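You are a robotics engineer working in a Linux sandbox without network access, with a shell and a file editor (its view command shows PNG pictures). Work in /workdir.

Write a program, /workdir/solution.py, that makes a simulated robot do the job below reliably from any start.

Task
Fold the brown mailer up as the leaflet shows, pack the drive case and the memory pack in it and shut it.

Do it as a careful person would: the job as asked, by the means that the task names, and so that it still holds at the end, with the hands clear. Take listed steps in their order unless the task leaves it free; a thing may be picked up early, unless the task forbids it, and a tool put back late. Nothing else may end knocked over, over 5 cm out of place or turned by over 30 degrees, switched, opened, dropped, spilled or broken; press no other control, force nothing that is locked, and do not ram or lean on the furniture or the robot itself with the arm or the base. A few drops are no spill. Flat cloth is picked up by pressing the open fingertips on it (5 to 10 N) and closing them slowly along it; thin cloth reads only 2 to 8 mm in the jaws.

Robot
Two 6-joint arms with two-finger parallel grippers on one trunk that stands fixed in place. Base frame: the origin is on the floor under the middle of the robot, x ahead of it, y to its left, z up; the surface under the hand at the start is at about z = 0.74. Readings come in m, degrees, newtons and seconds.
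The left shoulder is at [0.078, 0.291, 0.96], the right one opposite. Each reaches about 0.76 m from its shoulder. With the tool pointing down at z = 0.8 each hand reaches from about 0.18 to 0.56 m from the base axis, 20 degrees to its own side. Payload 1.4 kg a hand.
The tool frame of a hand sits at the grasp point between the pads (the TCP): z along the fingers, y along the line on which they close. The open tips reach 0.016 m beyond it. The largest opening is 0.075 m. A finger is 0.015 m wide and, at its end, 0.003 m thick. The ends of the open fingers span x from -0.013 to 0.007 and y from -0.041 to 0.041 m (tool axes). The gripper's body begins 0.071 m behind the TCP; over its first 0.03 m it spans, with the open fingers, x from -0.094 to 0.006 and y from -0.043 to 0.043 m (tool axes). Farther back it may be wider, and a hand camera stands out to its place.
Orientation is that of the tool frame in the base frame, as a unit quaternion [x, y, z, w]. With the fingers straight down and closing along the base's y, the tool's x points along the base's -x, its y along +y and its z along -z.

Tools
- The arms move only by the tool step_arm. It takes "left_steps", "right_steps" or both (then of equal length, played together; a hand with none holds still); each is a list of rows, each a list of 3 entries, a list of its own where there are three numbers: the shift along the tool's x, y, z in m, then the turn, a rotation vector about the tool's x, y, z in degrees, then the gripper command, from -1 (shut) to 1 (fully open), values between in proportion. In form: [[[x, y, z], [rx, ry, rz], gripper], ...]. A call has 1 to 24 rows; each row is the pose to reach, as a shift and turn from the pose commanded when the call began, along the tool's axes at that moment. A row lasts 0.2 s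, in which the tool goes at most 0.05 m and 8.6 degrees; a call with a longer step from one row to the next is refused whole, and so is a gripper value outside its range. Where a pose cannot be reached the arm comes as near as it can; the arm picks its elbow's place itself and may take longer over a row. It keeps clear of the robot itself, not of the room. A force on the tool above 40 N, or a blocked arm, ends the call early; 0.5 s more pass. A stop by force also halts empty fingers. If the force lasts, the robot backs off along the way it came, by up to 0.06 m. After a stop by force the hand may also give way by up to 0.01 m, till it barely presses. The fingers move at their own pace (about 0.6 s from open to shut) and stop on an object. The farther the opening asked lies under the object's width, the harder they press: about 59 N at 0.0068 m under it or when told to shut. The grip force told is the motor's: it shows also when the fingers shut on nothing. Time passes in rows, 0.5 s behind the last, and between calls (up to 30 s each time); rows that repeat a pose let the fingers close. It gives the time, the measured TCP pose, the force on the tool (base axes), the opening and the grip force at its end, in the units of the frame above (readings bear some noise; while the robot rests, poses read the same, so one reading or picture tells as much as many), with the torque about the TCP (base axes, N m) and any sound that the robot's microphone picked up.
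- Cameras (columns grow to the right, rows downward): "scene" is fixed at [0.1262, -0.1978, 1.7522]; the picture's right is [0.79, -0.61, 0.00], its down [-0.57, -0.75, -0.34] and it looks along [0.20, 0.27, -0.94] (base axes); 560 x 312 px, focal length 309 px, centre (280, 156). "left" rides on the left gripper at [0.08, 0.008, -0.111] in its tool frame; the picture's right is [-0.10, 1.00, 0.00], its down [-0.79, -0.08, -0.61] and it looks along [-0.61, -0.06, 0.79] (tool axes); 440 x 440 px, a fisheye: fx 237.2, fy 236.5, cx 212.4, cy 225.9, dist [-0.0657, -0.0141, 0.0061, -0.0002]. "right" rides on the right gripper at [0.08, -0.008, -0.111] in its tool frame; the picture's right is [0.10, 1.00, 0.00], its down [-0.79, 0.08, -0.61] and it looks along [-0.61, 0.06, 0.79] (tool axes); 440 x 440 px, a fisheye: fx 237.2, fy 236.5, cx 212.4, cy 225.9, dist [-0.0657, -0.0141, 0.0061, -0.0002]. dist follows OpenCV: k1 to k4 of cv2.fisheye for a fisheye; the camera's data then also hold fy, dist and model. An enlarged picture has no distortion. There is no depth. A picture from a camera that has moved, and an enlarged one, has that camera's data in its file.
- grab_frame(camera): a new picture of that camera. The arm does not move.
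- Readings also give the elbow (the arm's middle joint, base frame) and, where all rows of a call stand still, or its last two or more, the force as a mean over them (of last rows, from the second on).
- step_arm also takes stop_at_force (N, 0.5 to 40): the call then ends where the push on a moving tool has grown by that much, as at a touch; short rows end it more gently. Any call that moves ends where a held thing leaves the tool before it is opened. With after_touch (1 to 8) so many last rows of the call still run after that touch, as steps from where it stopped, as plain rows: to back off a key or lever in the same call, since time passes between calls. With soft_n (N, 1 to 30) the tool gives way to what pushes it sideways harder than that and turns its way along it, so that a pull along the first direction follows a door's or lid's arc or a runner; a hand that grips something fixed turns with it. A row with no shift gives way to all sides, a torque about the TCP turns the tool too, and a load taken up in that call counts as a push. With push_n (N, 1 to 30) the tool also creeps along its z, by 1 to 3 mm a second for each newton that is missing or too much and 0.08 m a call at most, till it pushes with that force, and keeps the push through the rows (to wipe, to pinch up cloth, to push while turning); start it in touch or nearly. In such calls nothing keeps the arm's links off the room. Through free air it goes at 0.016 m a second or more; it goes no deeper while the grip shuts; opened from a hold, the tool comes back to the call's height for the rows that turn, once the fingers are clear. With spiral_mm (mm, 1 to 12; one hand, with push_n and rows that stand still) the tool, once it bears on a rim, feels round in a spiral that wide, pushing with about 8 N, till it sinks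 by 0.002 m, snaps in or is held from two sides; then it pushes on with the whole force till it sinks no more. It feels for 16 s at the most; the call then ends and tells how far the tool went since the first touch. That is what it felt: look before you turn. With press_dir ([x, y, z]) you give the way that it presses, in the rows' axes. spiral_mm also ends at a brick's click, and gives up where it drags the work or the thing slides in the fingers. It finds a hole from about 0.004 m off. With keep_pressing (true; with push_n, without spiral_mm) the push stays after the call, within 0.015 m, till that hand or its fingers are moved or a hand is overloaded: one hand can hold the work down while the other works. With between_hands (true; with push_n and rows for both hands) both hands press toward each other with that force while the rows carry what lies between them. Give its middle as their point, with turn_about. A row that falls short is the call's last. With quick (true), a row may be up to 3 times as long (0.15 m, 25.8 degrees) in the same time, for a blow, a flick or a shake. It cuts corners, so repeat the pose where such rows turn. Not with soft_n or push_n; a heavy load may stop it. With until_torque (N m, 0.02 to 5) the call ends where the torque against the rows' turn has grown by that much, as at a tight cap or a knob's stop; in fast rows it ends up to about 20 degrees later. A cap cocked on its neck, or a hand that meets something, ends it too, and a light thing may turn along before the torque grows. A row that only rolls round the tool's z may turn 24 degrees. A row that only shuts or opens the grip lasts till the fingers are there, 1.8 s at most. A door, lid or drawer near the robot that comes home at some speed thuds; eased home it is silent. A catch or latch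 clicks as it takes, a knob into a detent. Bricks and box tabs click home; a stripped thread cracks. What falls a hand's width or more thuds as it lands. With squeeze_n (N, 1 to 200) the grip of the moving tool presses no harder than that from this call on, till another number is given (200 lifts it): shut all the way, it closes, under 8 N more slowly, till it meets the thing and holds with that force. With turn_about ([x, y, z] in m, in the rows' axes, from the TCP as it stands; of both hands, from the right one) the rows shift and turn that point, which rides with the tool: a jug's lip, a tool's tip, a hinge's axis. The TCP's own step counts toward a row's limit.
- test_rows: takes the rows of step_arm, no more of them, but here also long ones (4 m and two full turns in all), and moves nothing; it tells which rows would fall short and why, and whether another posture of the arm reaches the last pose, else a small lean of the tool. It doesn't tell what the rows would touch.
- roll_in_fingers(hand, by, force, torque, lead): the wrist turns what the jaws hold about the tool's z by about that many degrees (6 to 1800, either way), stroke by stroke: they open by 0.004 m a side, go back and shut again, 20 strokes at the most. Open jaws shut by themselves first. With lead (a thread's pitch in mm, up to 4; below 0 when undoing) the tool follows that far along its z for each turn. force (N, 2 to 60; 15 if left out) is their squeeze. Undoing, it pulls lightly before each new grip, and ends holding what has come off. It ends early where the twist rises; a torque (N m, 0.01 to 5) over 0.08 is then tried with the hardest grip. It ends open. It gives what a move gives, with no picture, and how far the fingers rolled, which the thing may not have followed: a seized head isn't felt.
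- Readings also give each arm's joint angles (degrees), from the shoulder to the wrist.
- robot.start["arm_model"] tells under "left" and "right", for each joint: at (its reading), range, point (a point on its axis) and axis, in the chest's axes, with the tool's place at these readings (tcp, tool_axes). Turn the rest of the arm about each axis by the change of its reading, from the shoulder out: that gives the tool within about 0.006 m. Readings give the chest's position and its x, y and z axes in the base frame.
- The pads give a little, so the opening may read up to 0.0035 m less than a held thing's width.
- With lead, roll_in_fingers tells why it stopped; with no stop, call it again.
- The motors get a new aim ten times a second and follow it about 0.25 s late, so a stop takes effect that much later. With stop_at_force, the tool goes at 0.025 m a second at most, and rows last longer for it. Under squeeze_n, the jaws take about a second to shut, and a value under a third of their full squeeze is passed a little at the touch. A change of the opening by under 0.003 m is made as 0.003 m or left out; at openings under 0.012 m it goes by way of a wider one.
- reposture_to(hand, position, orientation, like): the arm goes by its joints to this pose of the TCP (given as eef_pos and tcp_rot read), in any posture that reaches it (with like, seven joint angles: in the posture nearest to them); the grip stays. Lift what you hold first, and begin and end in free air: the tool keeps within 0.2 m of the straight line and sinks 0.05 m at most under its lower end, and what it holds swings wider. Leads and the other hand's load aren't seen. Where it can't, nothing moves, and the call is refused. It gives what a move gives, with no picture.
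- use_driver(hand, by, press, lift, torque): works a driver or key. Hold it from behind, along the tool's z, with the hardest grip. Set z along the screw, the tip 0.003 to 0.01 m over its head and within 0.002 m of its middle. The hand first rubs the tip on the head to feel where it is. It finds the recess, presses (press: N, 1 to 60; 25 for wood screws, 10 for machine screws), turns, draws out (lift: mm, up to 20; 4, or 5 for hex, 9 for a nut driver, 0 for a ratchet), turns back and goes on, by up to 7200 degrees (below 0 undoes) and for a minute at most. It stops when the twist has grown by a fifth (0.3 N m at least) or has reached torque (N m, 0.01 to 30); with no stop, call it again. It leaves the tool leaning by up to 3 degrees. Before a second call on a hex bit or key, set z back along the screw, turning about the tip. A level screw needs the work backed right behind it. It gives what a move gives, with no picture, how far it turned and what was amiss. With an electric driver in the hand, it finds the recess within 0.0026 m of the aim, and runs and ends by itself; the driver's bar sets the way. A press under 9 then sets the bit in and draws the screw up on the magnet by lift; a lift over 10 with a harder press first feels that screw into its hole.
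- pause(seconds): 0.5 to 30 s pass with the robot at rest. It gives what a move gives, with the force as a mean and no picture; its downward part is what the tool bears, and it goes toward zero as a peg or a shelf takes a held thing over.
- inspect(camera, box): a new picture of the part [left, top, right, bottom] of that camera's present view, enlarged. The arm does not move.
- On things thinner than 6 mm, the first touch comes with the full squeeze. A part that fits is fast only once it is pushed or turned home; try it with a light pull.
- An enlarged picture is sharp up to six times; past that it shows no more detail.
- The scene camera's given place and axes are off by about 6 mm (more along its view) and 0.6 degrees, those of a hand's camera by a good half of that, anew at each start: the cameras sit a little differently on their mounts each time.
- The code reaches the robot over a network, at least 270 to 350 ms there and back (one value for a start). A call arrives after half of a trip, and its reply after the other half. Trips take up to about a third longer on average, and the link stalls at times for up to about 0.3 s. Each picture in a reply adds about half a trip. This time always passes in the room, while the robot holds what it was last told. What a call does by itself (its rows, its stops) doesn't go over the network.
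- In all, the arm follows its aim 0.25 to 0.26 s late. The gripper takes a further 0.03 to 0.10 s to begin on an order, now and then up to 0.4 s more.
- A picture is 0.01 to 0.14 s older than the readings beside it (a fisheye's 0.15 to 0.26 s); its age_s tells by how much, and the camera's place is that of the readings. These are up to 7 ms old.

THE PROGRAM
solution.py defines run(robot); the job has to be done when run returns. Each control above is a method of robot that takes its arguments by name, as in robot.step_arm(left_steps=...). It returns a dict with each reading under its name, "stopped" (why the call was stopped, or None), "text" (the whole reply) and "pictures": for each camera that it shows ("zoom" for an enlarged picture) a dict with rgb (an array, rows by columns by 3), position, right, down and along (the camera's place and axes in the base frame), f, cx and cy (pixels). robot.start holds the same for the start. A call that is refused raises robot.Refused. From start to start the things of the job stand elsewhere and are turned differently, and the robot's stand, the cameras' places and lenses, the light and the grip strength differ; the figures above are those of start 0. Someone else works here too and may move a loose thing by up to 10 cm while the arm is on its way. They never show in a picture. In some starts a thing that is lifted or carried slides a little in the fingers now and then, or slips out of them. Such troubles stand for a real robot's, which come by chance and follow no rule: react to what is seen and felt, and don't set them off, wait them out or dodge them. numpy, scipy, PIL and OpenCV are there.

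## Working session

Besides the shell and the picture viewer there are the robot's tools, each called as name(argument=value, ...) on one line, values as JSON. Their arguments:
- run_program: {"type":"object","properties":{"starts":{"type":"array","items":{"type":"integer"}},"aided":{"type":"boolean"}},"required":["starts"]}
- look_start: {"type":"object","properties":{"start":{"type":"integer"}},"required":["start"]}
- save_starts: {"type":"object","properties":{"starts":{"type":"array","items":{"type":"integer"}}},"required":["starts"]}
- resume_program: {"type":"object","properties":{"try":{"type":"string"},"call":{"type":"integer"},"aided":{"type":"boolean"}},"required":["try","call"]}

Start 0 reads:
t: 0.0
left_eef_pos: [0.2944, 0.1564, 0.9818]
left_tcp_rot: [0.0, 1.0, -0.004, -0.002]
left_ft_force: [0.8, -0.1, -0.6]
left_ft_torque: [-0.01, 0.01, 0.02]
left_opening: 0.0751
left_grip_force: 0.1
left_joint angles: [27.0, 8.9, 0.0, 94.6, 76.4, 89.5, 27.0]
left_elbow: [0.1141, 0.2718, 1.221]
right_eef_pos: [0.2875, -0.4297, 1.0004]
right_tcp_rot: [0.002, 1.0, -0.006, 0.001]
right_ft_force: [-0.7, 0.5, -0.3]
right_ft_torque: [-0.03, -0.01, 0.0]
right_opening: 0.0751
right_grip_force: 0.2
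right_joint angles: [-25.2, 6.0, 0.0, 93.6, 80.0, 90.6, -25.0]
right_elbow: [0.103, -0.3202, 1.2231]
chest position: [0.0001, 0.0001, 0.96]
chest axes: [[1.0, 0.0001, 0.0], [-0.0001, 1.0, 0.0], [0.0, 0.0, 1.0]]
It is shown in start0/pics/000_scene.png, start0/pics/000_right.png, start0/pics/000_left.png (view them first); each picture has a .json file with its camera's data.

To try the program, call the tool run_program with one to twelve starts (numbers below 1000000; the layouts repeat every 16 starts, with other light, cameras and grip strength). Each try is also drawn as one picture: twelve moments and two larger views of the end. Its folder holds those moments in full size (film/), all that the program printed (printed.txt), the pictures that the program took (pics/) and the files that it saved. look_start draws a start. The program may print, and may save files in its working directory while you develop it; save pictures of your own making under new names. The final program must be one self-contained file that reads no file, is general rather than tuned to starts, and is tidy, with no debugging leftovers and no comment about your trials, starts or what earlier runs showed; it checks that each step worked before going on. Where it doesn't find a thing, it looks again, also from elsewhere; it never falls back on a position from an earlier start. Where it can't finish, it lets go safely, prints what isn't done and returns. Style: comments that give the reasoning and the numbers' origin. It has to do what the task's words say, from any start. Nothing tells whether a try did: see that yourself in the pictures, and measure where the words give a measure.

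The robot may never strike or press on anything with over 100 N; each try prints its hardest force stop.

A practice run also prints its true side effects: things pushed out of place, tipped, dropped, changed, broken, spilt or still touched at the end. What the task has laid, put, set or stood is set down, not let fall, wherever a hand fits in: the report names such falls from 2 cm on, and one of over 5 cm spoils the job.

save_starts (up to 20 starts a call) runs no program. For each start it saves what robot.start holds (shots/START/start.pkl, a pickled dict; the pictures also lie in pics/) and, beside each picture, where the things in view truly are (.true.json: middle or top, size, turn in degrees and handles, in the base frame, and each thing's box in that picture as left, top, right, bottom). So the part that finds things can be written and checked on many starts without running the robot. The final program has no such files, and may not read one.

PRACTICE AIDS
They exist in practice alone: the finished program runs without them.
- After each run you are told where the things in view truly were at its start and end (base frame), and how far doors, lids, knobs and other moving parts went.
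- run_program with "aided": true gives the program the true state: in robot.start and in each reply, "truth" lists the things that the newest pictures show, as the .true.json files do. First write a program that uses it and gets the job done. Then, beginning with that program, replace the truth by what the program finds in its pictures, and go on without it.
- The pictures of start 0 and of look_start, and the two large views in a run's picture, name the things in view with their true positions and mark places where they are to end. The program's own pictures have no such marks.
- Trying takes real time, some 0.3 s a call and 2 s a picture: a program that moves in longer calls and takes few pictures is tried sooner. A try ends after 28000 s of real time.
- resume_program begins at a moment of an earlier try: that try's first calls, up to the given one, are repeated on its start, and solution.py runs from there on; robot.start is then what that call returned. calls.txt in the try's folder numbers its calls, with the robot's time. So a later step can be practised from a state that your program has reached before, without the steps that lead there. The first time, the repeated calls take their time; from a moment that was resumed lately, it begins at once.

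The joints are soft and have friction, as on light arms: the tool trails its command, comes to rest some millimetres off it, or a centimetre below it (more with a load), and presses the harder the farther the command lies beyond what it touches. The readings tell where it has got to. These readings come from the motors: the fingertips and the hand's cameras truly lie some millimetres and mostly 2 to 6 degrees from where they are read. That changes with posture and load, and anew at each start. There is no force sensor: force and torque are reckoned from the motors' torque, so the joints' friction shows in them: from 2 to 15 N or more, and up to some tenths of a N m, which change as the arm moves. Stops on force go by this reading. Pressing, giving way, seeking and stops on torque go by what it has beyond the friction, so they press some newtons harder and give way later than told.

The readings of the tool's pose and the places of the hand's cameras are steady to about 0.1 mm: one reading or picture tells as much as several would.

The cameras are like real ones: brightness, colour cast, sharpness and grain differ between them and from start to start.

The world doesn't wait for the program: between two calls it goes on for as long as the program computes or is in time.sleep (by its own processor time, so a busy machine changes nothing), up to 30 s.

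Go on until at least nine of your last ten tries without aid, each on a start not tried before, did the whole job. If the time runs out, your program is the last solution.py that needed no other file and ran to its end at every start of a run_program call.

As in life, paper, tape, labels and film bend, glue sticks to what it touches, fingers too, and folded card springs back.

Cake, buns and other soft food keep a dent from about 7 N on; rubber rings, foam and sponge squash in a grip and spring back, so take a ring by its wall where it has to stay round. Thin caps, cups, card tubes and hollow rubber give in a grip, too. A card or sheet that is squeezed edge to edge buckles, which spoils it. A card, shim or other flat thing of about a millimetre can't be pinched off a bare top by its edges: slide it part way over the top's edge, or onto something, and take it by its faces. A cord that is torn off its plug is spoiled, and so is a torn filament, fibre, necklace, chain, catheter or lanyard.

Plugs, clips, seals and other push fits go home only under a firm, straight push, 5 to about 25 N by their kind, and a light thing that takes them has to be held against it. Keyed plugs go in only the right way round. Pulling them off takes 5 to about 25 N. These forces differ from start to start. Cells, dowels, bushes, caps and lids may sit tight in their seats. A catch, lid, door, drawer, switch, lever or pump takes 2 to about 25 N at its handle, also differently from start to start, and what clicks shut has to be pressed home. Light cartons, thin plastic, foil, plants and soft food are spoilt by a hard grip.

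```bash
cd /workdir; ls -laR . | head -50; cat start0/pics/*.json
```

```text
.:
total 16
drwxr-xr-x  4 agent agent 4096 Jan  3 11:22 .
drwxr-xr-x 22 root  root  4096 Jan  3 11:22 ..
drwxr-xr-x  2 agent agent 4096 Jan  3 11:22 pics
drwxr-xr-x  3 agent agent 4096 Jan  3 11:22 start0

./pics:
total 8
drwxr-xr-x 2 agent agent 4096 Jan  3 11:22 .
drwxr-xr-x 4 agent agent 4096 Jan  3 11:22 ..

./start0:
total 12
drwxr-xr-x 3 agent agent 4096 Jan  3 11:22 .
drwxr-xr-x 4 agent agent 4096 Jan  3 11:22 ..
drwxr-xr-x 2 agent agent 4096 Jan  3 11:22 pics

./start0/pics:
total 860
drwxr-xr-x 2 agent agent   4096 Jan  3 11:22 .
drwxr-xr-x 3 agent agent   4096 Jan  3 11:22 ..
-rw-r--r-- 1 agent agent    275 Jan  1  1970 000_left.json
-rw-r--r-- 1 agent agent 252472 Jan  1  1970 000_left.png
-rw-r--r-- 1 agent agent    277 Jan  1  1970 000_right.json
-rw-r--r-- 1 agent agent 304470 Jan  1  1970 000_right.png
-rw-r--r-- 1 agent agent    197 Jan  1  1970 000_scene.json
-rw-r--r-- 1 agent agent 296500 Jan  1  1970 000_scene.png
{"position": [0.2142, 0.1658, 1.0928], "right": [0.099, 0.995, -0.0084], "down": [0.7886, -0.0733, 0.6104], "along": [0.6068, -0.0671, -0.792], "f": 237.2, "cx": 212.4, "cy": 225.9, "fy": 236.5, "dist": [-0.0657, -0.0141, 0.0061, -0.0002], "model": "fisheye", "age_s": 0.201}{"position": [0.2069, -0.4358, 1.112], "right": [-0.0928, 0.9956, -0.0112], "down": [0.7855, 0.0801, 0.6136], "along": [0.6117, 0.0482, -0.7895], "f": 237.2, "cx": 212.4, "cy": 225.9, "fy": 236.5, "dist": [-0.0657, -0.0141, 0.0061, -0.0002], "model": "fisheye", "age_s": 0.189}{"position": [0.1262, -0.1978, 1.7522], "right": [0.7935, -0.6086, 0.0], "down": [-0.5731, -0.7472, -0.3365], "along": [0.2048, 0.267, -0.9417], "f": 309.2, "cx": 280.0, "cy": 156.0, "age_s": 0.04}
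```

View /workdir/start0/pics/000_scene.png

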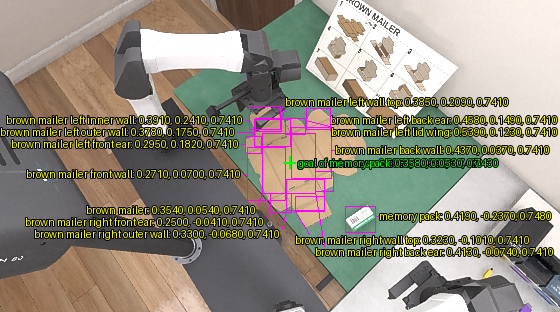

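View /workdir/start0/pics/000_left.png

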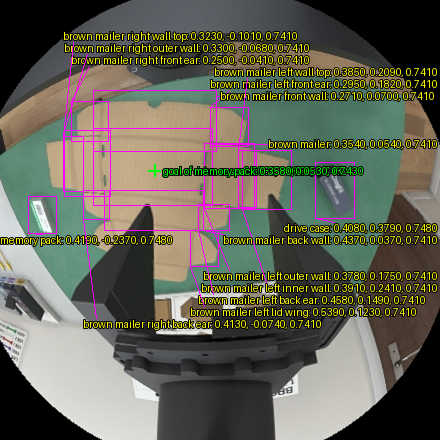

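View /workdir/start0/pics/000_right.png

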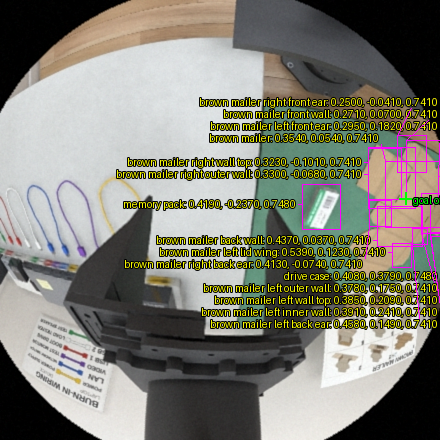

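save_starts(starts=[0,1,2,3,4,5,6,7,8,9,10,11,12,13,14,15])

```text
shots/0: start.pkl, pics/000_scene.true.json, pics/000_right.true.json, pics/000_left.true.json
shots/1: start.pkl, pics/000_scene.true.json, pics/000_right.true.json, pics/000_left.true.json
shots/2: start.pkl, pics/000_scene.true.json, pics/000_right.true.json, pics/000_left.true.json
shots/3: start.pkl, pics/000_scene.true.json, pics/000_right.true.json, pics/000_left.true.json
shots/4: start.pkl, pics/000_scene.true.json, pics/000_right.true.json, pics/000_left.true.json
shots/5: start.pkl, pics/000_scene.true.json, pics/000_right.true.json, pics/000_left.true.json
shots/6: start.pkl, pics/000_scene.true.json, pics/000_right.true.json, pics/000_left.true.json
shots/7: start.pkl, pics/000_scene.true.json, pics/000_right.true.json, pics/000_left.true.json
shots/8: start.pkl, pics/000_scene.true.json, pics/000_right.true.json, pics/000_left.true.json
shots/9: start.pkl, pics/000_scene.true.json, pics/000_right.true.json, pics/000_left.true.json
shots/10: start.pkl, pics/000_scene.true.json, pics/000_right.true.json, pics/000_left.true.json
shots/11: start.pkl, pics/000_scene.true.json, pics/000_right.true.json, pics/000_left.true.json
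shots/12: start.pkl, pics/000_scene.true.json, pics/000_right.true.json, pics/000_left.true.json
shots/13: start.pkl, pics/000_scene.true.json, pics/000_right.true.json, pics/000_left.true.json
shots/14: start.pkl, pics/000_scene.true.json, pics/000_right.true.json, pics/000_left.true.json
shots/15: start.pkl, pics/000_scene.true.json, pics/000_right.true.json, pics/000_left.true.json
```

```bash
cd /workdir; nproc; free -g; python3 -V; python3 -c "import numpy, scipy, cv2, PIL; print(numpy.__version__, scipy.__version__, cv2.__version__, PIL.__version__)"; pip list 2>/dev/null
```

```text
2
               total        used        free      shared  buff/cache   available
Mem:               3           0           3           0           0           3
Swap:              0           0           0
Python 3.13.15
2.3.5 1.16.1 4.12.0 12.3.0
```

```bash
cd /workdir; ls -R shots/0; python3 -c "
import json
for c in ['scene','left','right']:
    d=json.load(open(f'shots/0/pics/000_{c}.true.json'))
    print(c, type(d))
    if isinstance(d,dict):
        for k,v in d.items():
            if isinstance(v,list):
                for x in v: print('  ',k,x)
            else: print(k,v)
    else:
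        for x in d: print('  ',x)
"
python3 -c "
import pickle
d=pickle.load(open('shots/0/start.pkl','rb'))
for k,v in d.items():
    if k=='pictures':
        for c,p in v.items(): print(c,{a:(b.shape if a=='rgb' else b) for a,b in p.items()})
    else: print(k,':',v)
"
```

```text
shots/0:
pics
start.pkl

shots/0/pics:
000_left.json
000_left.png
000_left.true.json
000_right.json
000_right.png
000_right.true.json
000_scene.json
000_scene.png
000_scene.true.json
scene <class 'dict'>
time_s 0.0
   things {'name': 'brown mailer', 'centre': [0.354, 0.054, 0.741], 'size': [0.186, 0.108, 0.003], 'yaw': -101.0, 'tilt': 0, 'foot_top_z': [0.74, 0.743], 'box': [262, 133, 315, 193]}
   things {'name': 'drive case', 'centre': [0.408, 0.379, 0.748], 'size': [0.104, 0.038, 0.016], 'yaw': 37.0, 'tilt': 0, 'foot_top_z': [0.74, 0.756]}
   things {'name': 'brown mailer inside', 'top': [0.358, 0.053, 0.743], 'size': [0.142, 0.081], 'yaw': -101.0}
   things {'name': 'memory pack', 'centre': [0.419, -0.237, 0.748], 'size': [0.084, 0.044, 0.017], 'yaw': 175.0, 'tilt': 0, 'foot_top_z': [0.74, 0.757], 'box': [345, 206, 375, 232]}
   things {'name': 'brown mailer left front ear', 'centre': [0.295, 0.182, 0.741], 'handles': [[0.302, 0.199, 0.741]], 'moves': 'turns', 'axis': [0.98, -0.2, 0.0], 'pivot': [0.288, 0.159, 0.741], 'now': -0.0, 'shut_open': [90.0, 0.0], 'box': [245, 136, 261, 153]}
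   things {'name': 'brown mailer left outer wall', 'centre': [0.378, 0.175, 0.741], 'moves': 'turns', 'axis': [0.98, -0.2, 0.0], 'pivot': [0.372, 0.145, 0.741], 'now': -0.0, 'shut_open': [90.0, 0.0], 'box': [254, 119, 290, 146]}
   things {'name': 'brown mailer front wall', 'centre': [0.271, 0.07, 0.741], 'moves': 'turns', 'axis': [0.2, 0.98, 0.0], 'pivot': [0.301, 0.064, 0.741], 'now': 0.0, 'shut_open': [90.0, 0.0], 'box': [247, 147, 285, 200]}
   things {'name': 'brown mailer left wall top', 'centre': [0.385, 0.209, 0.741], 'moves': 'turns', 'axis': [0.98, -0.2, 0.0], 'pivot': [0.384, 0.205, 0.741], 'now': 0.0, 'shut_open': [90.0, 0.0], 'box': [255, 118, 281, 131]}
   things {'name': 'brown mailer left inner wall', 'centre': [0.391, 0.241, 0.741], 'handles': [[0.396, 0.263, 0.741]], 'moves': 'turns', 'axis': [0.98, -0.2, 0.0], 'pivot': [0.385, 0.212, 0.741], 'now': 0.0, 'shut_open': [90.0, 0.0], 'box': [249, 106, 280, 129]}
   things {'name': 'brown mailer left back ear', 'centre': [0.458, 0.149, 0.741], 'handles': [[0.457, 0.168, 0.741]], 'moves': 'turns', 'axis': [0.98, -0.2, 0.0], 'pivot': [0.455, 0.125, 0.741], 'now': 0.0, 'shut_open': [90.0, 0.0], 'box': [285, 118, 305, 134]}
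   things {'name': 'brown mailer back wall', 'centre': [0.437, 0.037, 0.741], 'moves': 'turns', 'axis': [-0.2, -0.98, 0.0], 'pivot': [0.407, 0.043, 0.741], 'now': -0.0, 'shut_open': [90.0, 0.0], 'box': [291, 127, 331, 178]}
   things {'name': 'brown mailer right front ear', 'centre': [0.25, -0.041, 0.741], 'handles': [[0.25, -0.06, 0.741]], 'moves': 'turns', 'axis': [-0.98, 0.2, 0.0], 'pivot': [0.253, -0.018, 0.741], 'now': -0.0, 'shut_open': [90.0, 0.0], 'box': [270, 193, 291, 212]}
   things {'name': 'brown mailer right outer wall', 'centre': [0.33, -0.068, 0.741], 'moves': 'turns', 'axis': [-0.98, 0.2, 0.0], 'pivot': [0.336, -0.038, 0.741], 'now': -0.0, 'shut_open': [90.0, 0.0], 'box': [286, 179, 324, 210]}
   things {'name': 'brown mailer left lid wing', 'centre': [0.539, 0.123, 0.741], 'handles': [[0.554, 0.143, 0.741]], 'moves': 'turns', 'axis': [0.98, -0.2, 0.0], 'pivot': [0.533, 0.102, 0.741], 'now': 0.0, 'shut_open': [90.0, 0.0], 'box': [306, 108, 330, 129]}
   things {'name': 'brown mailer right wall top', 'centre': [0.323, -0.101, 0.741], 'moves': 'turns', 'axis': [-0.98, 0.2, 0.0], 'pivot': [0.324, -0.097, 0.741], 'now': 0.0, 'shut_open': [90.0, 0.0], 'box': [295, 196, 324, 211]}
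   things {'name': 'brown mailer right back ear', 'centre': [0.413, -0.074, 0.741], 'handles': [[0.406, -0.091, 0.741]], 'moves': 'turns', 'axis': [-0.98, 0.2, 0.0], 'pivot': [0.42, -0.051, 0.741], 'now': 0.0, 'shut_open': [90.0, 0.0], 'box': [315, 171, 333, 191]}
left <class 'dict'>
time_s 0.0
   things {'name': 'brown mailer', 'centre': [0.354, 0.054, 0.741], 'size': [0.186, 0.108, 0.003], 'yaw': -101.0, 'tilt': 0, 'foot_top_z': [0.74, 0.743], 'box': [93, 128, 212, 205]}
   things {'name': 'drive case', 'centre': [0.408, 0.379, 0.748], 'size': [0.104, 0.038, 0.016], 'yaw': 37.0, 'tilt': 0, 'foot_top_z': [0.74, 0.756], 'box': [315, 162, 354, 218]}
   things {'name': 'brown mailer inside', 'top': [0.358, 0.053, 0.743], 'size': [0.142, 0.081], 'yaw': -101.0}
   things {'name': 'memory pack', 'centre': [0.419, -0.237, 0.748], 'size': [0.084, 0.044, 0.017], 'yaw': 175.0, 'tilt': 0, 'foot_top_z': [0.74, 0.757], 'box': [28, 196, 56, 233]}
   things {'name': 'brown mailer left front ear', 'centre': [0.295, 0.182, 0.741], 'handles': [[0.302, 0.199, 0.741]], 'moves': 'turns', 'axis': [0.98, -0.2, 0.0], 'pivot': [0.288, 0.159, 0.741], 'now': -0.0, 'shut_open': [90.0, 0.0], 'box': [210, 107, 248, 146]}
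   things {'name': 'brown mailer left outer wall', 'centre': [0.378, 0.175, 0.741], 'moves': 'turns', 'axis': [0.98, -0.2, 0.0], 'pivot': [0.372, 0.145, 0.741], 'now': -0.0, 'shut_open': [90.0, 0.0], 'box': [204, 143, 254, 208]}
   things {'name': 'brown mailer front wall', 'centre': [0.271, 0.07, 0.741], 'moves': 'turns', 'axis': [0.2, 0.98, 0.0], 'pivot': [0.301, 0.064, 0.741], 'now': 0.0, 'shut_open': [90.0, 0.0], 'box': [93, 90, 216, 151]}
   things {'name': 'brown mailer left wall top', 'centre': [0.385, 0.209, 0.741], 'moves': 'turns', 'axis': [0.98, -0.2, 0.0], 'pivot': [0.384, 0.205, 0.741], 'now': 0.0, 'shut_open': [90.0, 0.0], 'box': [238, 150, 256, 207]}
   things {'name': 'brown mailer left inner wall', 'centre': [0.391, 0.241, 0.741], 'handles': [[0.396, 0.263, 0.741]], 'moves': 'turns', 'axis': [0.98, -0.2, 0.0], 'pivot': [0.385, 0.212, 0.741], 'now': 0.0, 'shut_open': [90.0, 0.0], 'box': [242, 150, 291, 209]}
   things {'name': 'brown mailer left back ear', 'centre': [0.458, 0.149, 0.741], 'handles': [[0.457, 0.168, 0.741]], 'moves': 'turns', 'axis': [0.98, -0.2, 0.0], 'pivot': [0.455, 0.125, 0.741], 'now': 0.0, 'shut_open': [90.0, 0.0], 'box': [198, 204, 229, 230]}
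   things {'name': 'brown mailer back wall', 'centre': [0.437, 0.037, 0.741], 'moves': 'turns', 'axis': [-0.2, -0.98, 0.0], 'pivot': [0.407, 0.043, 0.741], 'now': -0.0, 'shut_open': [90.0, 0.0], 'box': [104, 190, 203, 230]}
   things {'name': 'brown mailer right front ear', 'centre': [0.25, -0.041, 0.741], 'handles': [[0.25, -0.06, 0.741]], 'moves': 'turns', 'axis': [-0.98, 0.2, 0.0], 'pivot': [0.253, -0.018, 0.741], 'now': -0.0, 'shut_open': [90.0, 0.0], 'box': [71, 101, 108, 141]}
   things {'name': 'brown mailer right outer wall', 'centre': [0.33, -0.068, 0.741], 'moves': 'turns', 'axis': [-0.98, 0.2, 0.0], 'pivot': [0.336, -0.038, 0.741], 'now': -0.0, 'shut_open': [90.0, 0.0], 'box': [64, 130, 110, 196]}
   things {'name': 'brown mailer left lid wing', 'centre': [0.539, 0.123, 0.741], 'handles': [[0.554, 0.143, 0.741]], 'moves': 'turns', 'axis': [0.98, -0.2, 0.0], 'pivot': [0.533, 0.102, 0.741], 'now': 0.0, 'shut_open': [90.0, 0.0], 'box': [190, 230, 218, 266]}
   things {'name': 'brown mailer right wall top', 'centre': [0.323, -0.101, 0.741], 'moves': 'turns', 'axis': [-0.98, 0.2, 0.0], 'pivot': [0.324, -0.097, 0.741], 'now': 0.0, 'shut_open': [90.0, 0.0], 'box': [63, 136, 83, 191]}
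   things {'name': 'brown mailer right back ear', 'centre': [0.413, -0.074, 0.741], 'handles': [[0.406, -0.091, 0.741]], 'moves': 'turns', 'axis': [-0.98, 0.2, 0.0], 'pivot': [0.42, -0.051, 0.741], 'now': 0.0, 'shut_open': [90.0, 0.0], 'box': [83, 190, 109, 219]}
right <class 'dict'>
time_s 0.0
   things {'name': 'brown mailer', 'centre': [0.354, 0.054, 0.741], 'size': [0.186, 0.108, 0.003], 'yaw': -101.0, 'tilt': 0, 'foot_top_z': [0.74, 0.743], 'box': [385, 161, 441, 227]}
   things {'name': 'drive case', 'centre': [0.408, 0.379, 0.748], 'size': [0.104, 0.038, 0.016], 'yaw': 37.0, 'tilt': 0, 'foot_top_z': [0.74, 0.756], 'box': [448, 218, 456, 244]}
   things {'name': 'brown mailer inside', 'top': [0.358, 0.053, 0.743], 'size': [0.142, 0.081], 'yaw': -101.0}
   things {'name': 'memory pack', 'centre': [0.419, -0.237, 0.748], 'size': [0.084, 0.044, 0.017], 'yaw': 175.0, 'tilt': 0, 'foot_top_z': [0.74, 0.757], 'box': [302, 184, 340, 229]}
   things {'name': 'brown mailer left front ear', 'centre': [0.295, 0.182, 0.741], 'handles': [[0.302, 0.199, 0.741]], 'moves': 'turns', 'axis': [0.98, -0.2, 0.0], 'pivot': [0.288, 0.159, 0.741], 'now': -0.0, 'shut_open': [90.0, 0.0], 'box': [438, 176, 452, 203]}
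   things {'name': 'brown mailer left outer wall', 'centre': [0.378, 0.175, 0.741], 'moves': 'turns', 'axis': [0.98, -0.2, 0.0], 'pivot': [0.372, 0.145, 0.741], 'now': -0.0, 'shut_open': [90.0, 0.0], 'box': [421, 193, 447, 233]}
   things {'name': 'brown mailer front wall', 'centre': [0.271, 0.07, 0.741], 'moves': 'turns', 'axis': [0.2, 0.98, 0.0], 'pivot': [0.301, 0.064, 0.741], 'now': 0.0, 'shut_open': [90.0, 0.0], 'box': [406, 140, 450, 199]}
   things {'name': 'brown mailer left wall top', 'centre': [0.385, 0.209, 0.741], 'moves': 'turns', 'axis': [0.98, -0.2, 0.0], 'pivot': [0.384, 0.205, 0.741], 'now': 0.0, 'shut_open': [90.0, 0.0], 'box': [430, 202, 447, 232]}
   things {'name': 'brown mailer left inner wall', 'centre': [0.391, 0.241, 0.741], 'handles': [[0.396, 0.263, 0.741]], 'moves': 'turns', 'axis': [0.98, -0.2, 0.0], 'pivot': [0.385, 0.212, 0.741], 'now': 0.0, 'shut_open': [90.0, 0.0], 'box': [430, 203, 451, 236]}
   things {'name': 'brown mailer left back ear', 'centre': [0.458, 0.149, 0.741], 'handles': [[0.457, 0.168, 0.741]], 'moves': 'turns', 'axis': [0.98, -0.2, 0.0], 'pivot': [0.455, 0.125, 0.741], 'now': 0.0, 'shut_open': [90.0, 0.0], 'box': [412, 228, 427, 244]}
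   things {'name': 'brown mailer back wall', 'centre': [0.437, 0.037, 0.741], 'moves': 'turns', 'axis': [-0.2, -0.98, 0.0], 'pivot': [0.407, 0.043, 0.741], 'now': -0.0, 'shut_open': [90.0, 0.0], 'box': [377, 206, 422, 246]}
   things {'name': 'brown mailer right front ear', 'centre': [0.25, -0.041, 0.741], 'handles': [[0.25, -0.06, 0.741]], 'moves': 'turns', 'axis': [-0.98, 0.2, 0.0], 'pivot': [0.253, -0.018, 0.741], 'now': -0.0, 'shut_open': [90.0, 0.0], 'box': [397, 135, 426, 172]}
   things {'name': 'brown mailer right outer wall', 'centre': [0.33, -0.068, 0.741], 'moves': 'turns', 'axis': [-0.98, 0.2, 0.0], 'pivot': [0.336, -0.038, 0.741], 'now': -0.0, 'shut_open': [90.0, 0.0], 'box': [368, 147, 415, 208]}
   things {'name': 'brown mailer left lid wing', 'centre': [0.539, 0.123, 0.741], 'handles': [[0.554, 0.143, 0.741]], 'moves': 'turns', 'axis': [0.98, -0.2, 0.0], 'pivot': [0.533, 0.102, 0.741], 'now': 0.0, 'shut_open': [90.0, 0.0], 'box': [392, 243, 411, 267]}
   things {'name': 'brown mailer right wall top', 'centre': [0.323, -0.101, 0.741], 'moves': 'turns', 'axis': [-0.98, 0.2, 0.0], 'pivot': [0.324, -0.097, 0.741], 'now': 0.0, 'shut_open': [90.0, 0.0], 'box': [368, 148, 401, 199]}
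   things {'name': 'brown mailer right back ear', 'centre': [0.413, -0.074, 0.741], 'handles': [[0.406, -0.091, 0.741]], 'moves': 'turns', 'axis': [-0.98, 0.2, 0.0], 'pivot': [0.42, -0.051, 0.741], 'now': 0.0, 'shut_open': [90.0, 0.0], 'box': [369, 200, 391, 226]}
stopped : None
text : t: 0.0
left_eef_pos: [0.2944, 0.1564, 0.9818]
left_tcp_rot: [0.0, 1.0, -0.004, -0.002]
left_ft_force: [0.8, -0.1, -0.6]
left_ft_torque: [-0.01, 0.01, 0.02]
left_opening: 0.0751
left_grip_force: 0.1
left_joint angles: [27.0, 8.9, 0.0, 94.6, 76.4, 89.5, 27.0]
left_elbow: [0.1141, 0.2718, 1.221]
right_eef_pos: [0.2875, -0.4297, 1.0004]
right_tcp_rot: [0.002, 1.0, -0.006, 0.001]
right_ft_force: [-0.7, 0.5, -0.3]
right_ft_torque: [-0.03, -0.01, 0.0]
right_opening: 0.0751
right_grip_force: 0.2
right_joint angles: [-25.2, 6.0, 0.0, 93.6, 80.0, 90.6, -25.0]
right_elbow: [0.103, -0.3202, 1.2231]
chest position: [0.0001, 0.0001, 0.96]
chest axes: [[1.0, 0.0001, 0.0], [-0.0001, 1.0, 0.0], [0.0, 0.0, 1.0]]
t : 0.0
left_eef_pos : [0.2944, 0.1564, 0.9818]
left_tcp_rot : [0.0, 1.0, -0.004, -0.002]
left_ft_force : [0.8, -0.1, -0.6]
left_ft_torque : [-0.01, 0.01, 0.02]
left_opening : 0.0751
left_grip_force : 0.1
left_joint angles : [27.0, 8.9, 0.0, 94.6, 76.4, 89.5, 27.0]
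left_elbow : [0.1141, 0.2718, 1.221]
right_eef_pos : [0.2875, -0.4297, 1.0004]
right_tcp_rot : [0.002, 1.0, -0.006, 0.001]
right_ft_force : [-0.7, 0.5, -0.3]
right_ft_torque : [-0.03, -0.01, 0.0]
right_opening : 0.0751
right_grip_force : 0.2
right_joint angles : [-25.2, 6.0, 0.0, 93.6, 80.0, 90.6, -25.0]
right_elbow : [0.103, -0.3202, 1.2231]
chest position : [0.0001, 0.0001, 0.96]
chest axes : [[1.0, 0.0001, 0.0], [-0.0001, 1.0, 0.0], [0.0, 0.0, 1.0]]
scene {'position': array([ 0.1262, -0.1978,  1.7522]), 'right': array([ 0.7935, -0.6086,  0.    ]), 'down': array([-0.5731, -0.7472, -0.3365]), 'along': array([ 0.2048,  0.267 , -0.9417]), 'f': 309.2, 'cx': 280.0, 'cy': 156.0, 'age_s': 0.04, 'rgb': (312, 560, 3)}
right {'position': array([ 0.2069, -0.4358,  1.112 ]), 'right': array([-0.0928,  0.9956, -0.0112]), 'down': array([0.7855, 0.0801, 0.6136]), 'along': array([ 0.6117,  0.0482, -0.7895]), 'f': 237.2, 'cx': 212.4, 'cy': 225.9, 'fy': 236.5, 'dist': array([-0.0657, -0.0141,  0.0061, -0.0002]), 'model': 'fisheye', 'age_s': 0.189, 'rgb': (440, 440, 3)}
left {'position': array([0.2142, 0.1658, 1.0928]), 'right': array([ 0.099 ,  0.995 , -0.0084]), 'down': array([ 0.7886, -0.0733,  0.6104]), 'along': array([ 0.6068, -0.0671, -0.792 ]), 'f': 237.2, 'cx': 212.4, 'cy': 225.9, 'fy': 236.5, 'dist': array([-0.0657, -0.0141,  0.0061, -0.0002]), 'model': 'fisheye', 'age_s': 0.201, 'rgb': (440, 440, 3)}
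arm_model : {'left': {'at': [27.0, 8.91, 0.01, 94.6, 76.42, 89.46, 26.96], 'range': [[-148.0, 173.0], [-88.0, 118.0], [0.0, 0.0], [2.0, 175.0], [-88.0, 88.0], [2.0, 178.0], [-118.0, 118.0]], 'point': [[0.06, 0.3, -0.0409], [0.0778, 0.2909, 0.0], [0.0778, 0.2909, 0.0], [0.1142, 0.2723, 0.2608], [0.339, 0.1578, 0.2619], [0.3743, 0.1399, 0.188], [0.3389, 0.1575, 0.1526]], 'axis': [[0.0, 0.0, -1.0], [0.454, 0.891, 0.0], [0.0, 0.0, 0.0], [0.454, 0.891, 0.0], [0.454, 0.891, 0.0], [0.891, -0.454, 0.0011], [0.0032, 0.0089, 1.0]], 'slides': [False, False, False, False, False, False, False], 'tcp': [0.2945, 0.1564, 0.0218], 'tool_axes': [[-1.0, 0.0008, 0.0032], [0.0007, 1.0, -0.0089], [-0.0032, -0.0089, -1.0]]}, 'right': {'at': [-25.22, 6.03, 0.0, 93.58, 79.97, 90.56, -24.99], 'range': [[-148.0, 173.0], [-88.0, 118.0], [0.0, 0.0], [2.0, 175.0], [-88.0, 88.0], [2.0, 178.0], [-118.0, 118.0]], 'point': [[0.06, -0.3, -0.0409], [0.0781, -0.3085, 0.0], [0.0781, -0.3085, 0.0], [0.1032, -0.3203, 0.2625], [0.3308, -0.4275, 0.2808], [0.367, -0.4446, 0.2071], [0.3314, -0.4282, 0.1715]], 'axis': [[0.0, 0.0, 1.0], [0.4261, 0.9047, 0.0], [0.0, 0.0, 0.0], [0.4261, 0.9047, 0.0], [0.4261, 0.9047, 0.0], [-0.9046, 0.4261, -0.0073], [0.0024, -0.0119, -0.9999]], 'slides': [False, False, False, False, False, False, False], 'tcp': [0.2877, -0.4296, 0.0404], 'tool_axes': [[-1.0, 0.0041, -0.0025], [0.0041, 0.9999, -0.0119], [0.0024, -0.0119, -0.9999]]}}
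```

```bash
cd /workdir; python3 -c "
import json,pickle
from PIL import Image
import numpy as np
ims=[]
for s in range(16):
    T={}
    for c in ['scene','left','right']:
        for x in json.load(open(f'shots/{s}/pics/000_{c}.true.json'))['things']: T[x['name']]=x
    d=pickle.load(open(f'shots/{s}/start.pkl','rb'))
    print(s, d['left_eef_pos'], d['right_eef_pos'], d['chest position'], d['pictures']['scene']['position'])
    for n,x in T.items():
        if 'moves' not in x: print('    ',n,x.get('centre',x.get('top')),x['size'],x['yaw'])
    ims.append(d['pictures']['scene']['rgb'])
for k in range(2):
    M=np.vstack([np.hstack(ims[k*8+i*2:k*8+i*2+2]) for i in range(4)])
    Image.fromarray(M).save(f'pics/scenes{k}.png')
"
```

```text
0 [0.2944, 0.1564, 0.9818] [0.2875, -0.4297, 1.0004] [0.0001, 0.0001, 0.96] [ 0.1262 -0.1978  1.7522]
     brown mailer [0.354, 0.054, 0.741] [0.186, 0.108, 0.003] -101.0
     drive case [0.408, 0.379, 0.748] [0.104, 0.038, 0.016] 37.0
     brown mailer inside [0.358, 0.053, 0.743] [0.142, 0.081] -101.0
     memory pack [0.419, -0.237, 0.748] [0.084, 0.044, 0.017] 175.0
1 [0.2954, 0.4047, 0.975] [0.2165, -0.5109, 0.9883] [-0.0001, 0.0001, 0.9599] [ 0.2557 -0.7902  1.5272]
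     brown mailer [0.447, -0.158, 0.741] [0.186, 0.108, 0.003] -55.0
     drive case [0.471, 0.293, 0.748] [0.104, 0.038, 0.016] -29.0
     brown mailer inside [0.45, -0.156, 0.743] [0.142, 0.081] -55.0
     memory pack [0.501, -0.435, 0.748] [0.084, 0.044, 0.017] -10.0
2 [0.359, 0.4748, 0.9531] [0.236, -0.4969, 1.0032] [-0.0001, -0.0001, 0.96] [ 0.194  -0.0757  1.8731]
     brown mailer [0.499, -0.13, 0.741] [0.186, 0.108, 0.003] 33.0
     drive case [0.515, 0.312, 0.748] [0.104, 0.038, 0.016] -113.0
     brown mailer inside [0.497, -0.127, 0.743] [0.142, 0.081] 33.0
     memory pack [0.518, -0.355, 0.748] [0.084, 0.044, 0.017] -94.0
3 [0.2534, 0.099, 1.009] [0.3443, -0.1966, 0.9731] [0.0003, -0.0, 0.9599] [ 0.2281 -0.2433  1.752 ]
     brown mailer [0.383, -0.011, 0.741] [0.186, 0.108, 0.003] -83.0
     drive case [0.408, 0.301, 0.748] [0.104, 0.038, 0.016] -161.0
     brown mailer inside [0.387, -0.011, 0.743] [0.142, 0.081] -83.0
     memory pack [0.384, -0.375, 0.748] [0.084, 0.044, 0.017] -52.0
4 [0.3067, 0.1363, 0.9527] [0.2485, -0.4767, 1.0155] [-0.0, -0.0001, 0.9602] [ 0.2089 -0.2502  1.8052]
     brown mailer [0.452, -0.068, 0.741] [0.186, 0.108, 0.003] -100.0
     drive case [0.388, 0.338, 0.748] [0.104, 0.038, 0.016] 136.0
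     brown mailer inside [0.456, -0.069, 0.743] [0.142, 0.081] -100.0
     memory pack [0.543, -0.32, 0.748] [0.084, 0.044, 0.017] -102.0
5 [0.3655, 0.4644, 0.9536] [0.2888, -0.1666, 0.9917] [-0.0002, 0.0, 0.96] [0.3084 0.1265 1.8272]
     brown mailer [0.444, -0.136, 0.741] [0.186, 0.108, 0.003] -117.0
     drive case [0.498, 0.332, 0.748] [0.104, 0.038, 0.016] -114.0
     brown mailer inside [0.448, -0.137, 0.743] [0.142, 0.081] -117.0
     memory pack [0.502, -0.405, 0.748] [0.084, 0.044, 0.017] 39.0
6 [0.2729, 0.029, 0.9539] [0.2253, -0.5011, 1.0213] [0.0001, -0.0, 0.96] [ 0.1477 -0.2869  1.752 ]
     brown mailer [0.401, -0.096, 0.741] [0.186, 0.108, 0.003] -101.0
     drive case [0.413, 0.238, 0.748] [0.104, 0.038, 0.016] 92.0
     brown mailer inside [0.405, -0.097, 0.743] [0.142, 0.081] -101.0
     memory pack [0.429, -0.375, 0.748] [0.084, 0.044, 0.017] -172.0
7 [0.27, 0.4573, 1.0114] [0.2589, -0.4701, 1.0214] [0.0, 0.0, 0.96] [0.1329 0.0663 1.8145]
     brown mailer [0.348, -0.015, 0.741] [0.186, 0.108, 0.003] -97.0
     drive case [0.354, 0.273, 0.748] [0.104, 0.038, 0.016] 0.0
     brown mailer inside [0.352, -0.015, 0.743] [0.142, 0.081] -97.0
     memory pack [0.382, -0.293, 0.748] [0.084, 0.044, 0.017] -162.0
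     yellow plug [0.532, -0.685, 0.745] [0.011, 0.011, 0.048] -90.0
8 [0.3506, 0.4901, 0.9536] [0.3001, -0.5564, 0.9537] [-0.0001, 0.0001, 0.9601] [ 0.2853 -0.1153  1.8937]
     brown mailer [0.458, -0.07, 0.741] [0.186, 0.108, 0.003] -81.0
     drive case [0.533, 0.308, 0.748] [0.104, 0.038, 0.016] 57.0
     brown mailer inside [0.462, -0.069, 0.743] [0.142, 0.081] -81.0
     memory pack [0.542, -0.396, 0.748] [0.084, 0.044, 0.017] 146.0
9 [0.2987, 0.398, 0.951] [0.3237, -0.2256, 0.9522] [0.0, -0.0002, 0.9599] [0.2191 0.2899 1.7616]
     brown mailer [0.341, -0.098, 0.741] [0.186, 0.108, 0.003] -129.0
     drive case [0.426, 0.233, 0.748] [0.104, 0.038, 0.016] 14.0
     brown mailer inside [0.344, -0.101, 0.743] [0.142, 0.081] -129.0
     memory pack [0.328, -0.467, 0.748] [0.084, 0.044, 0.017] -17.0
10 [0.3406, 0.2025, 0.9533] [0.3225, -0.0898, 0.9536] [-0.0001, 0.0002, 0.96] [ 0.1996 -0.0045  1.7716]
     brown mailer [0.337, 0.064, 0.741] [0.186, 0.108, 0.003] -111.0
     drive case [0.361, 0.39, 0.748] [0.104, 0.038, 0.016] -5.0
     brown mailer inside [0.341, 0.062, 0.743] [0.142, 0.081] -111.0
     memory pack [0.409, -0.26, 0.748] [0.084, 0.044, 0.017] 80.0
11 [0.2852, 0.4285, 0.9521] [0.2977, -0.1534, 0.9742] [0.0, 0.0, 0.9599] [ 0.0207 -0.0792  2.112 ]
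     brown mailer [0.366, -0.089, 0.741] [0.186, 0.108, 0.003] -58.0
     drive case [0.458, 0.315, 0.748] [0.104, 0.038, 0.016] 44.0
     brown mailer inside [0.37, -0.087, 0.743] [0.142, 0.081] -58.0
     memory pack [0.424, -0.356, 0.748] [0.084, 0.044, 0.017] -37.0
12 [0.2678, 0.4538, 0.9804] [0.3196, -0.5358, 0.9545] [-0.0001, -0.0, 0.9599] [0.2383 0.0051 1.8748]
     brown mailer [0.459, -0.015, 0.741] [0.186, 0.108, 0.003] -79.0
     drive case [0.56, 0.254, 0.748] [0.104, 0.038, 0.016] -172.0
     brown mailer inside [0.462, -0.014, 0.743] [0.142, 0.081] -79.0
     memory pack [0.519, -0.3, 0.748] [0.084, 0.044, 0.017] -61.0
13 [0.2945, 0.1598, 0.996] [0.3566, -0.1668, 0.9521] [0.0, -0.0, 0.9601] [ 0.2039 -0.1287  1.7777]
     brown mailer [0.335, 0.01, 0.741] [0.186, 0.108, 0.003] -63.0
     drive case [0.351, 0.369, 0.748] [0.104, 0.038, 0.016] 11.0
     brown mailer inside [0.339, 0.012, 0.743] [0.142, 0.081] -63.0
     memory pack [0.344, -0.303, 0.748] [0.084, 0.044, 0.017] 70.0
14 [0.2603, 0.0776, 1.0098] [0.3357, -0.2114, 0.9848] [0.0, -0.0001, 0.9599] [ 0.198  -0.2118  1.7842]
     brown mailer [0.34, -0.059, 0.741] [0.186, 0.108, 0.003] -136.0
     drive case [0.331, 0.363, 0.748] [0.104, 0.038, 0.016] 44.0
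     brown mailer inside [0.343, -0.062, 0.743] [0.142, 0.081] -136.0
     memory pack [0.355, -0.35, 0.748] [0.084, 0.044, 0.017] 66.0
15 [0.2676, 0.0455, 0.9799] [0.308, -0.2491, 0.9534] [-0.0, -0.0, 0.96] [ 0.1346 -0.2519  1.7908]
     brown mailer [0.358, -0.137, 0.741] [0.186, 0.108, 0.003] -48.0
     drive case [0.315, 0.313, 0.748] [0.104, 0.038, 0.016] -173.0
     brown mailer inside [0.361, -0.135, 0.743] [0.142, 0.081] -48.0
     memory pack [0.293, -0.359, 0.748] [0.084, 0.044, 0.017] 133.0
```

View /workdir/pics/scenes0.png

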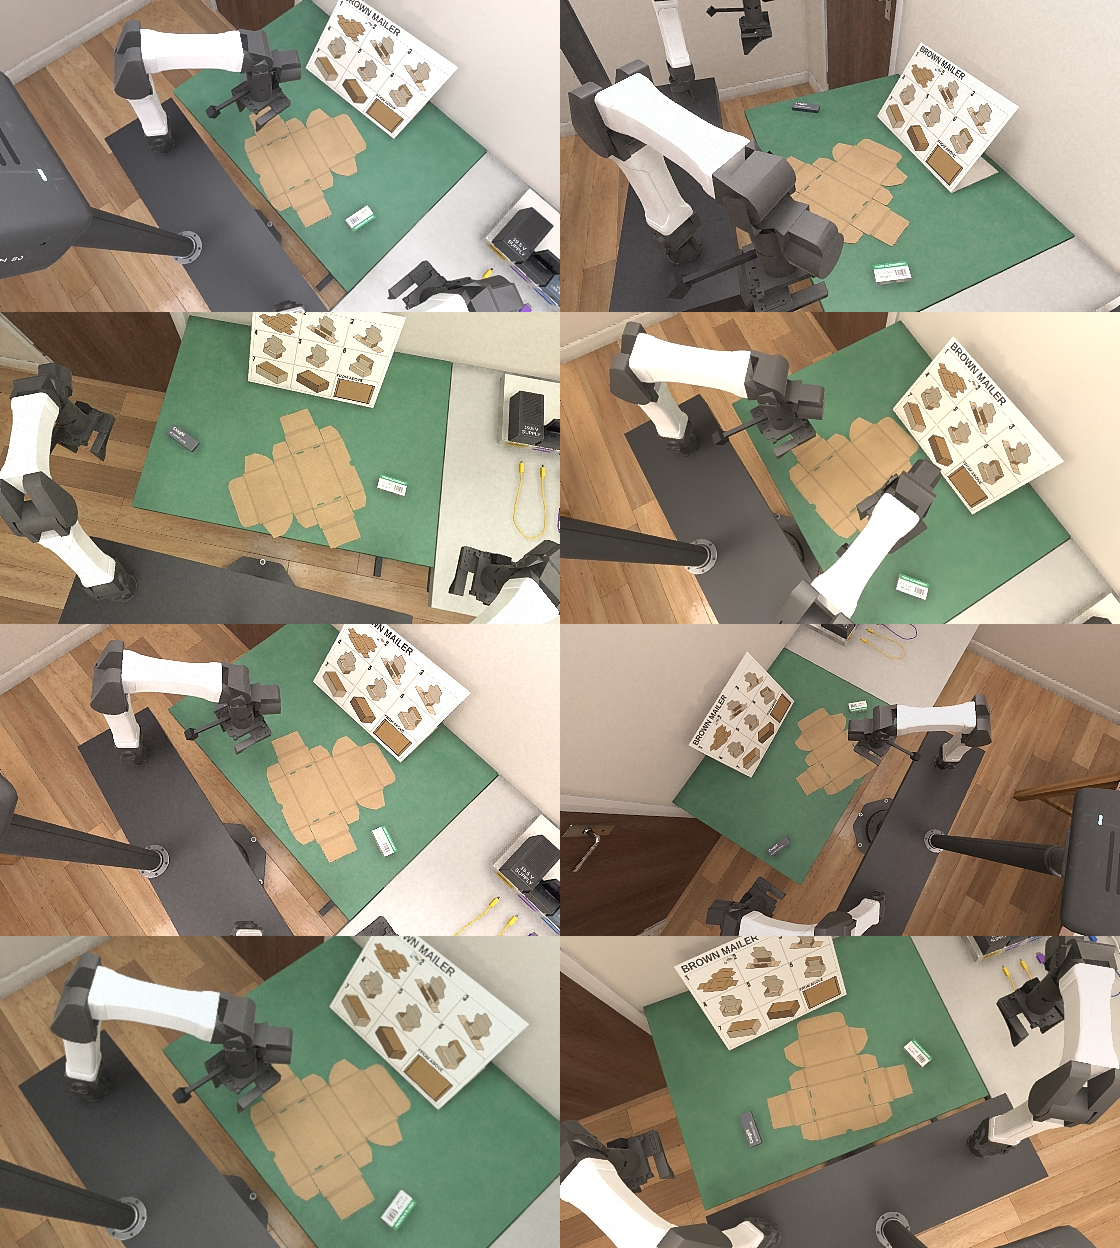

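View /workdir/pics/scenes1.png

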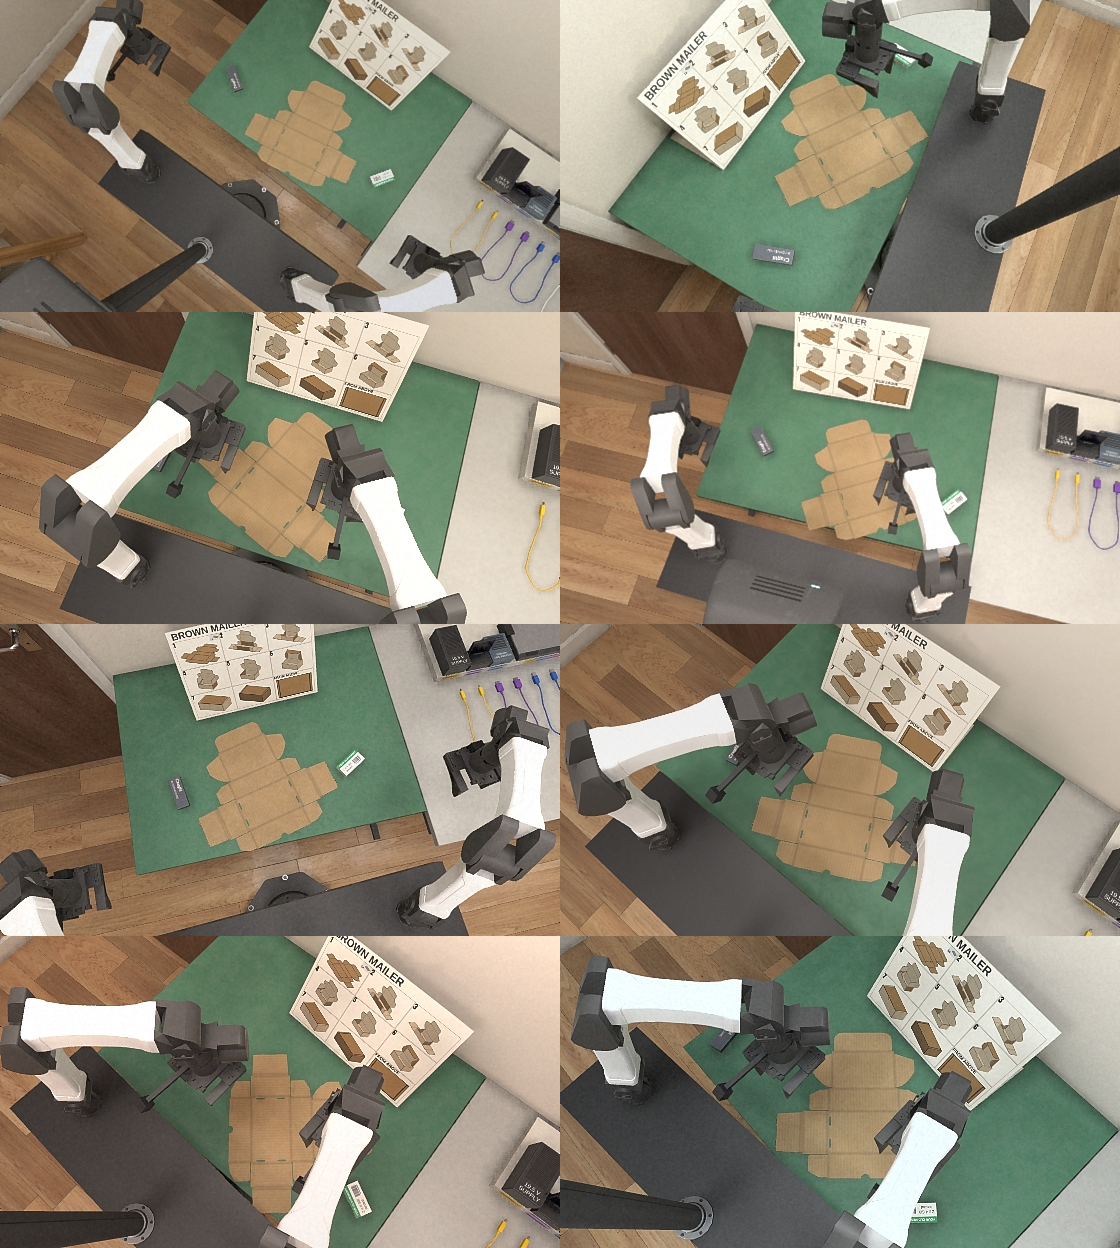

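```bash
cd /workdir; cat > solution.py <<'EOF'
import numpy as np
from PIL import Image
def run(robot):
    for t in robot.start.get('truth', []) if isinstance(robot.start.get('truth'), list) else [robot.start.get('truth')]:
        print(t)
    for i,b in enumerate([[140,0,330,110],[150,0,240,60],[230,0,320,60],[160,40,250,100],[230,30,320,90],[190,90,340,235],[215,95,305,160],[195,150,285,235],[260,135,345,215]]):
        r = robot.inspect(camera='scene', box=b)
        print(r['text'])
        print({k:(v.shape if k=='rgb' else v) for k,v in r['pictures']['zoom'].items()})
    for t in r.get('truth', []): print(t)
EOF
```

```text
(no output)
```

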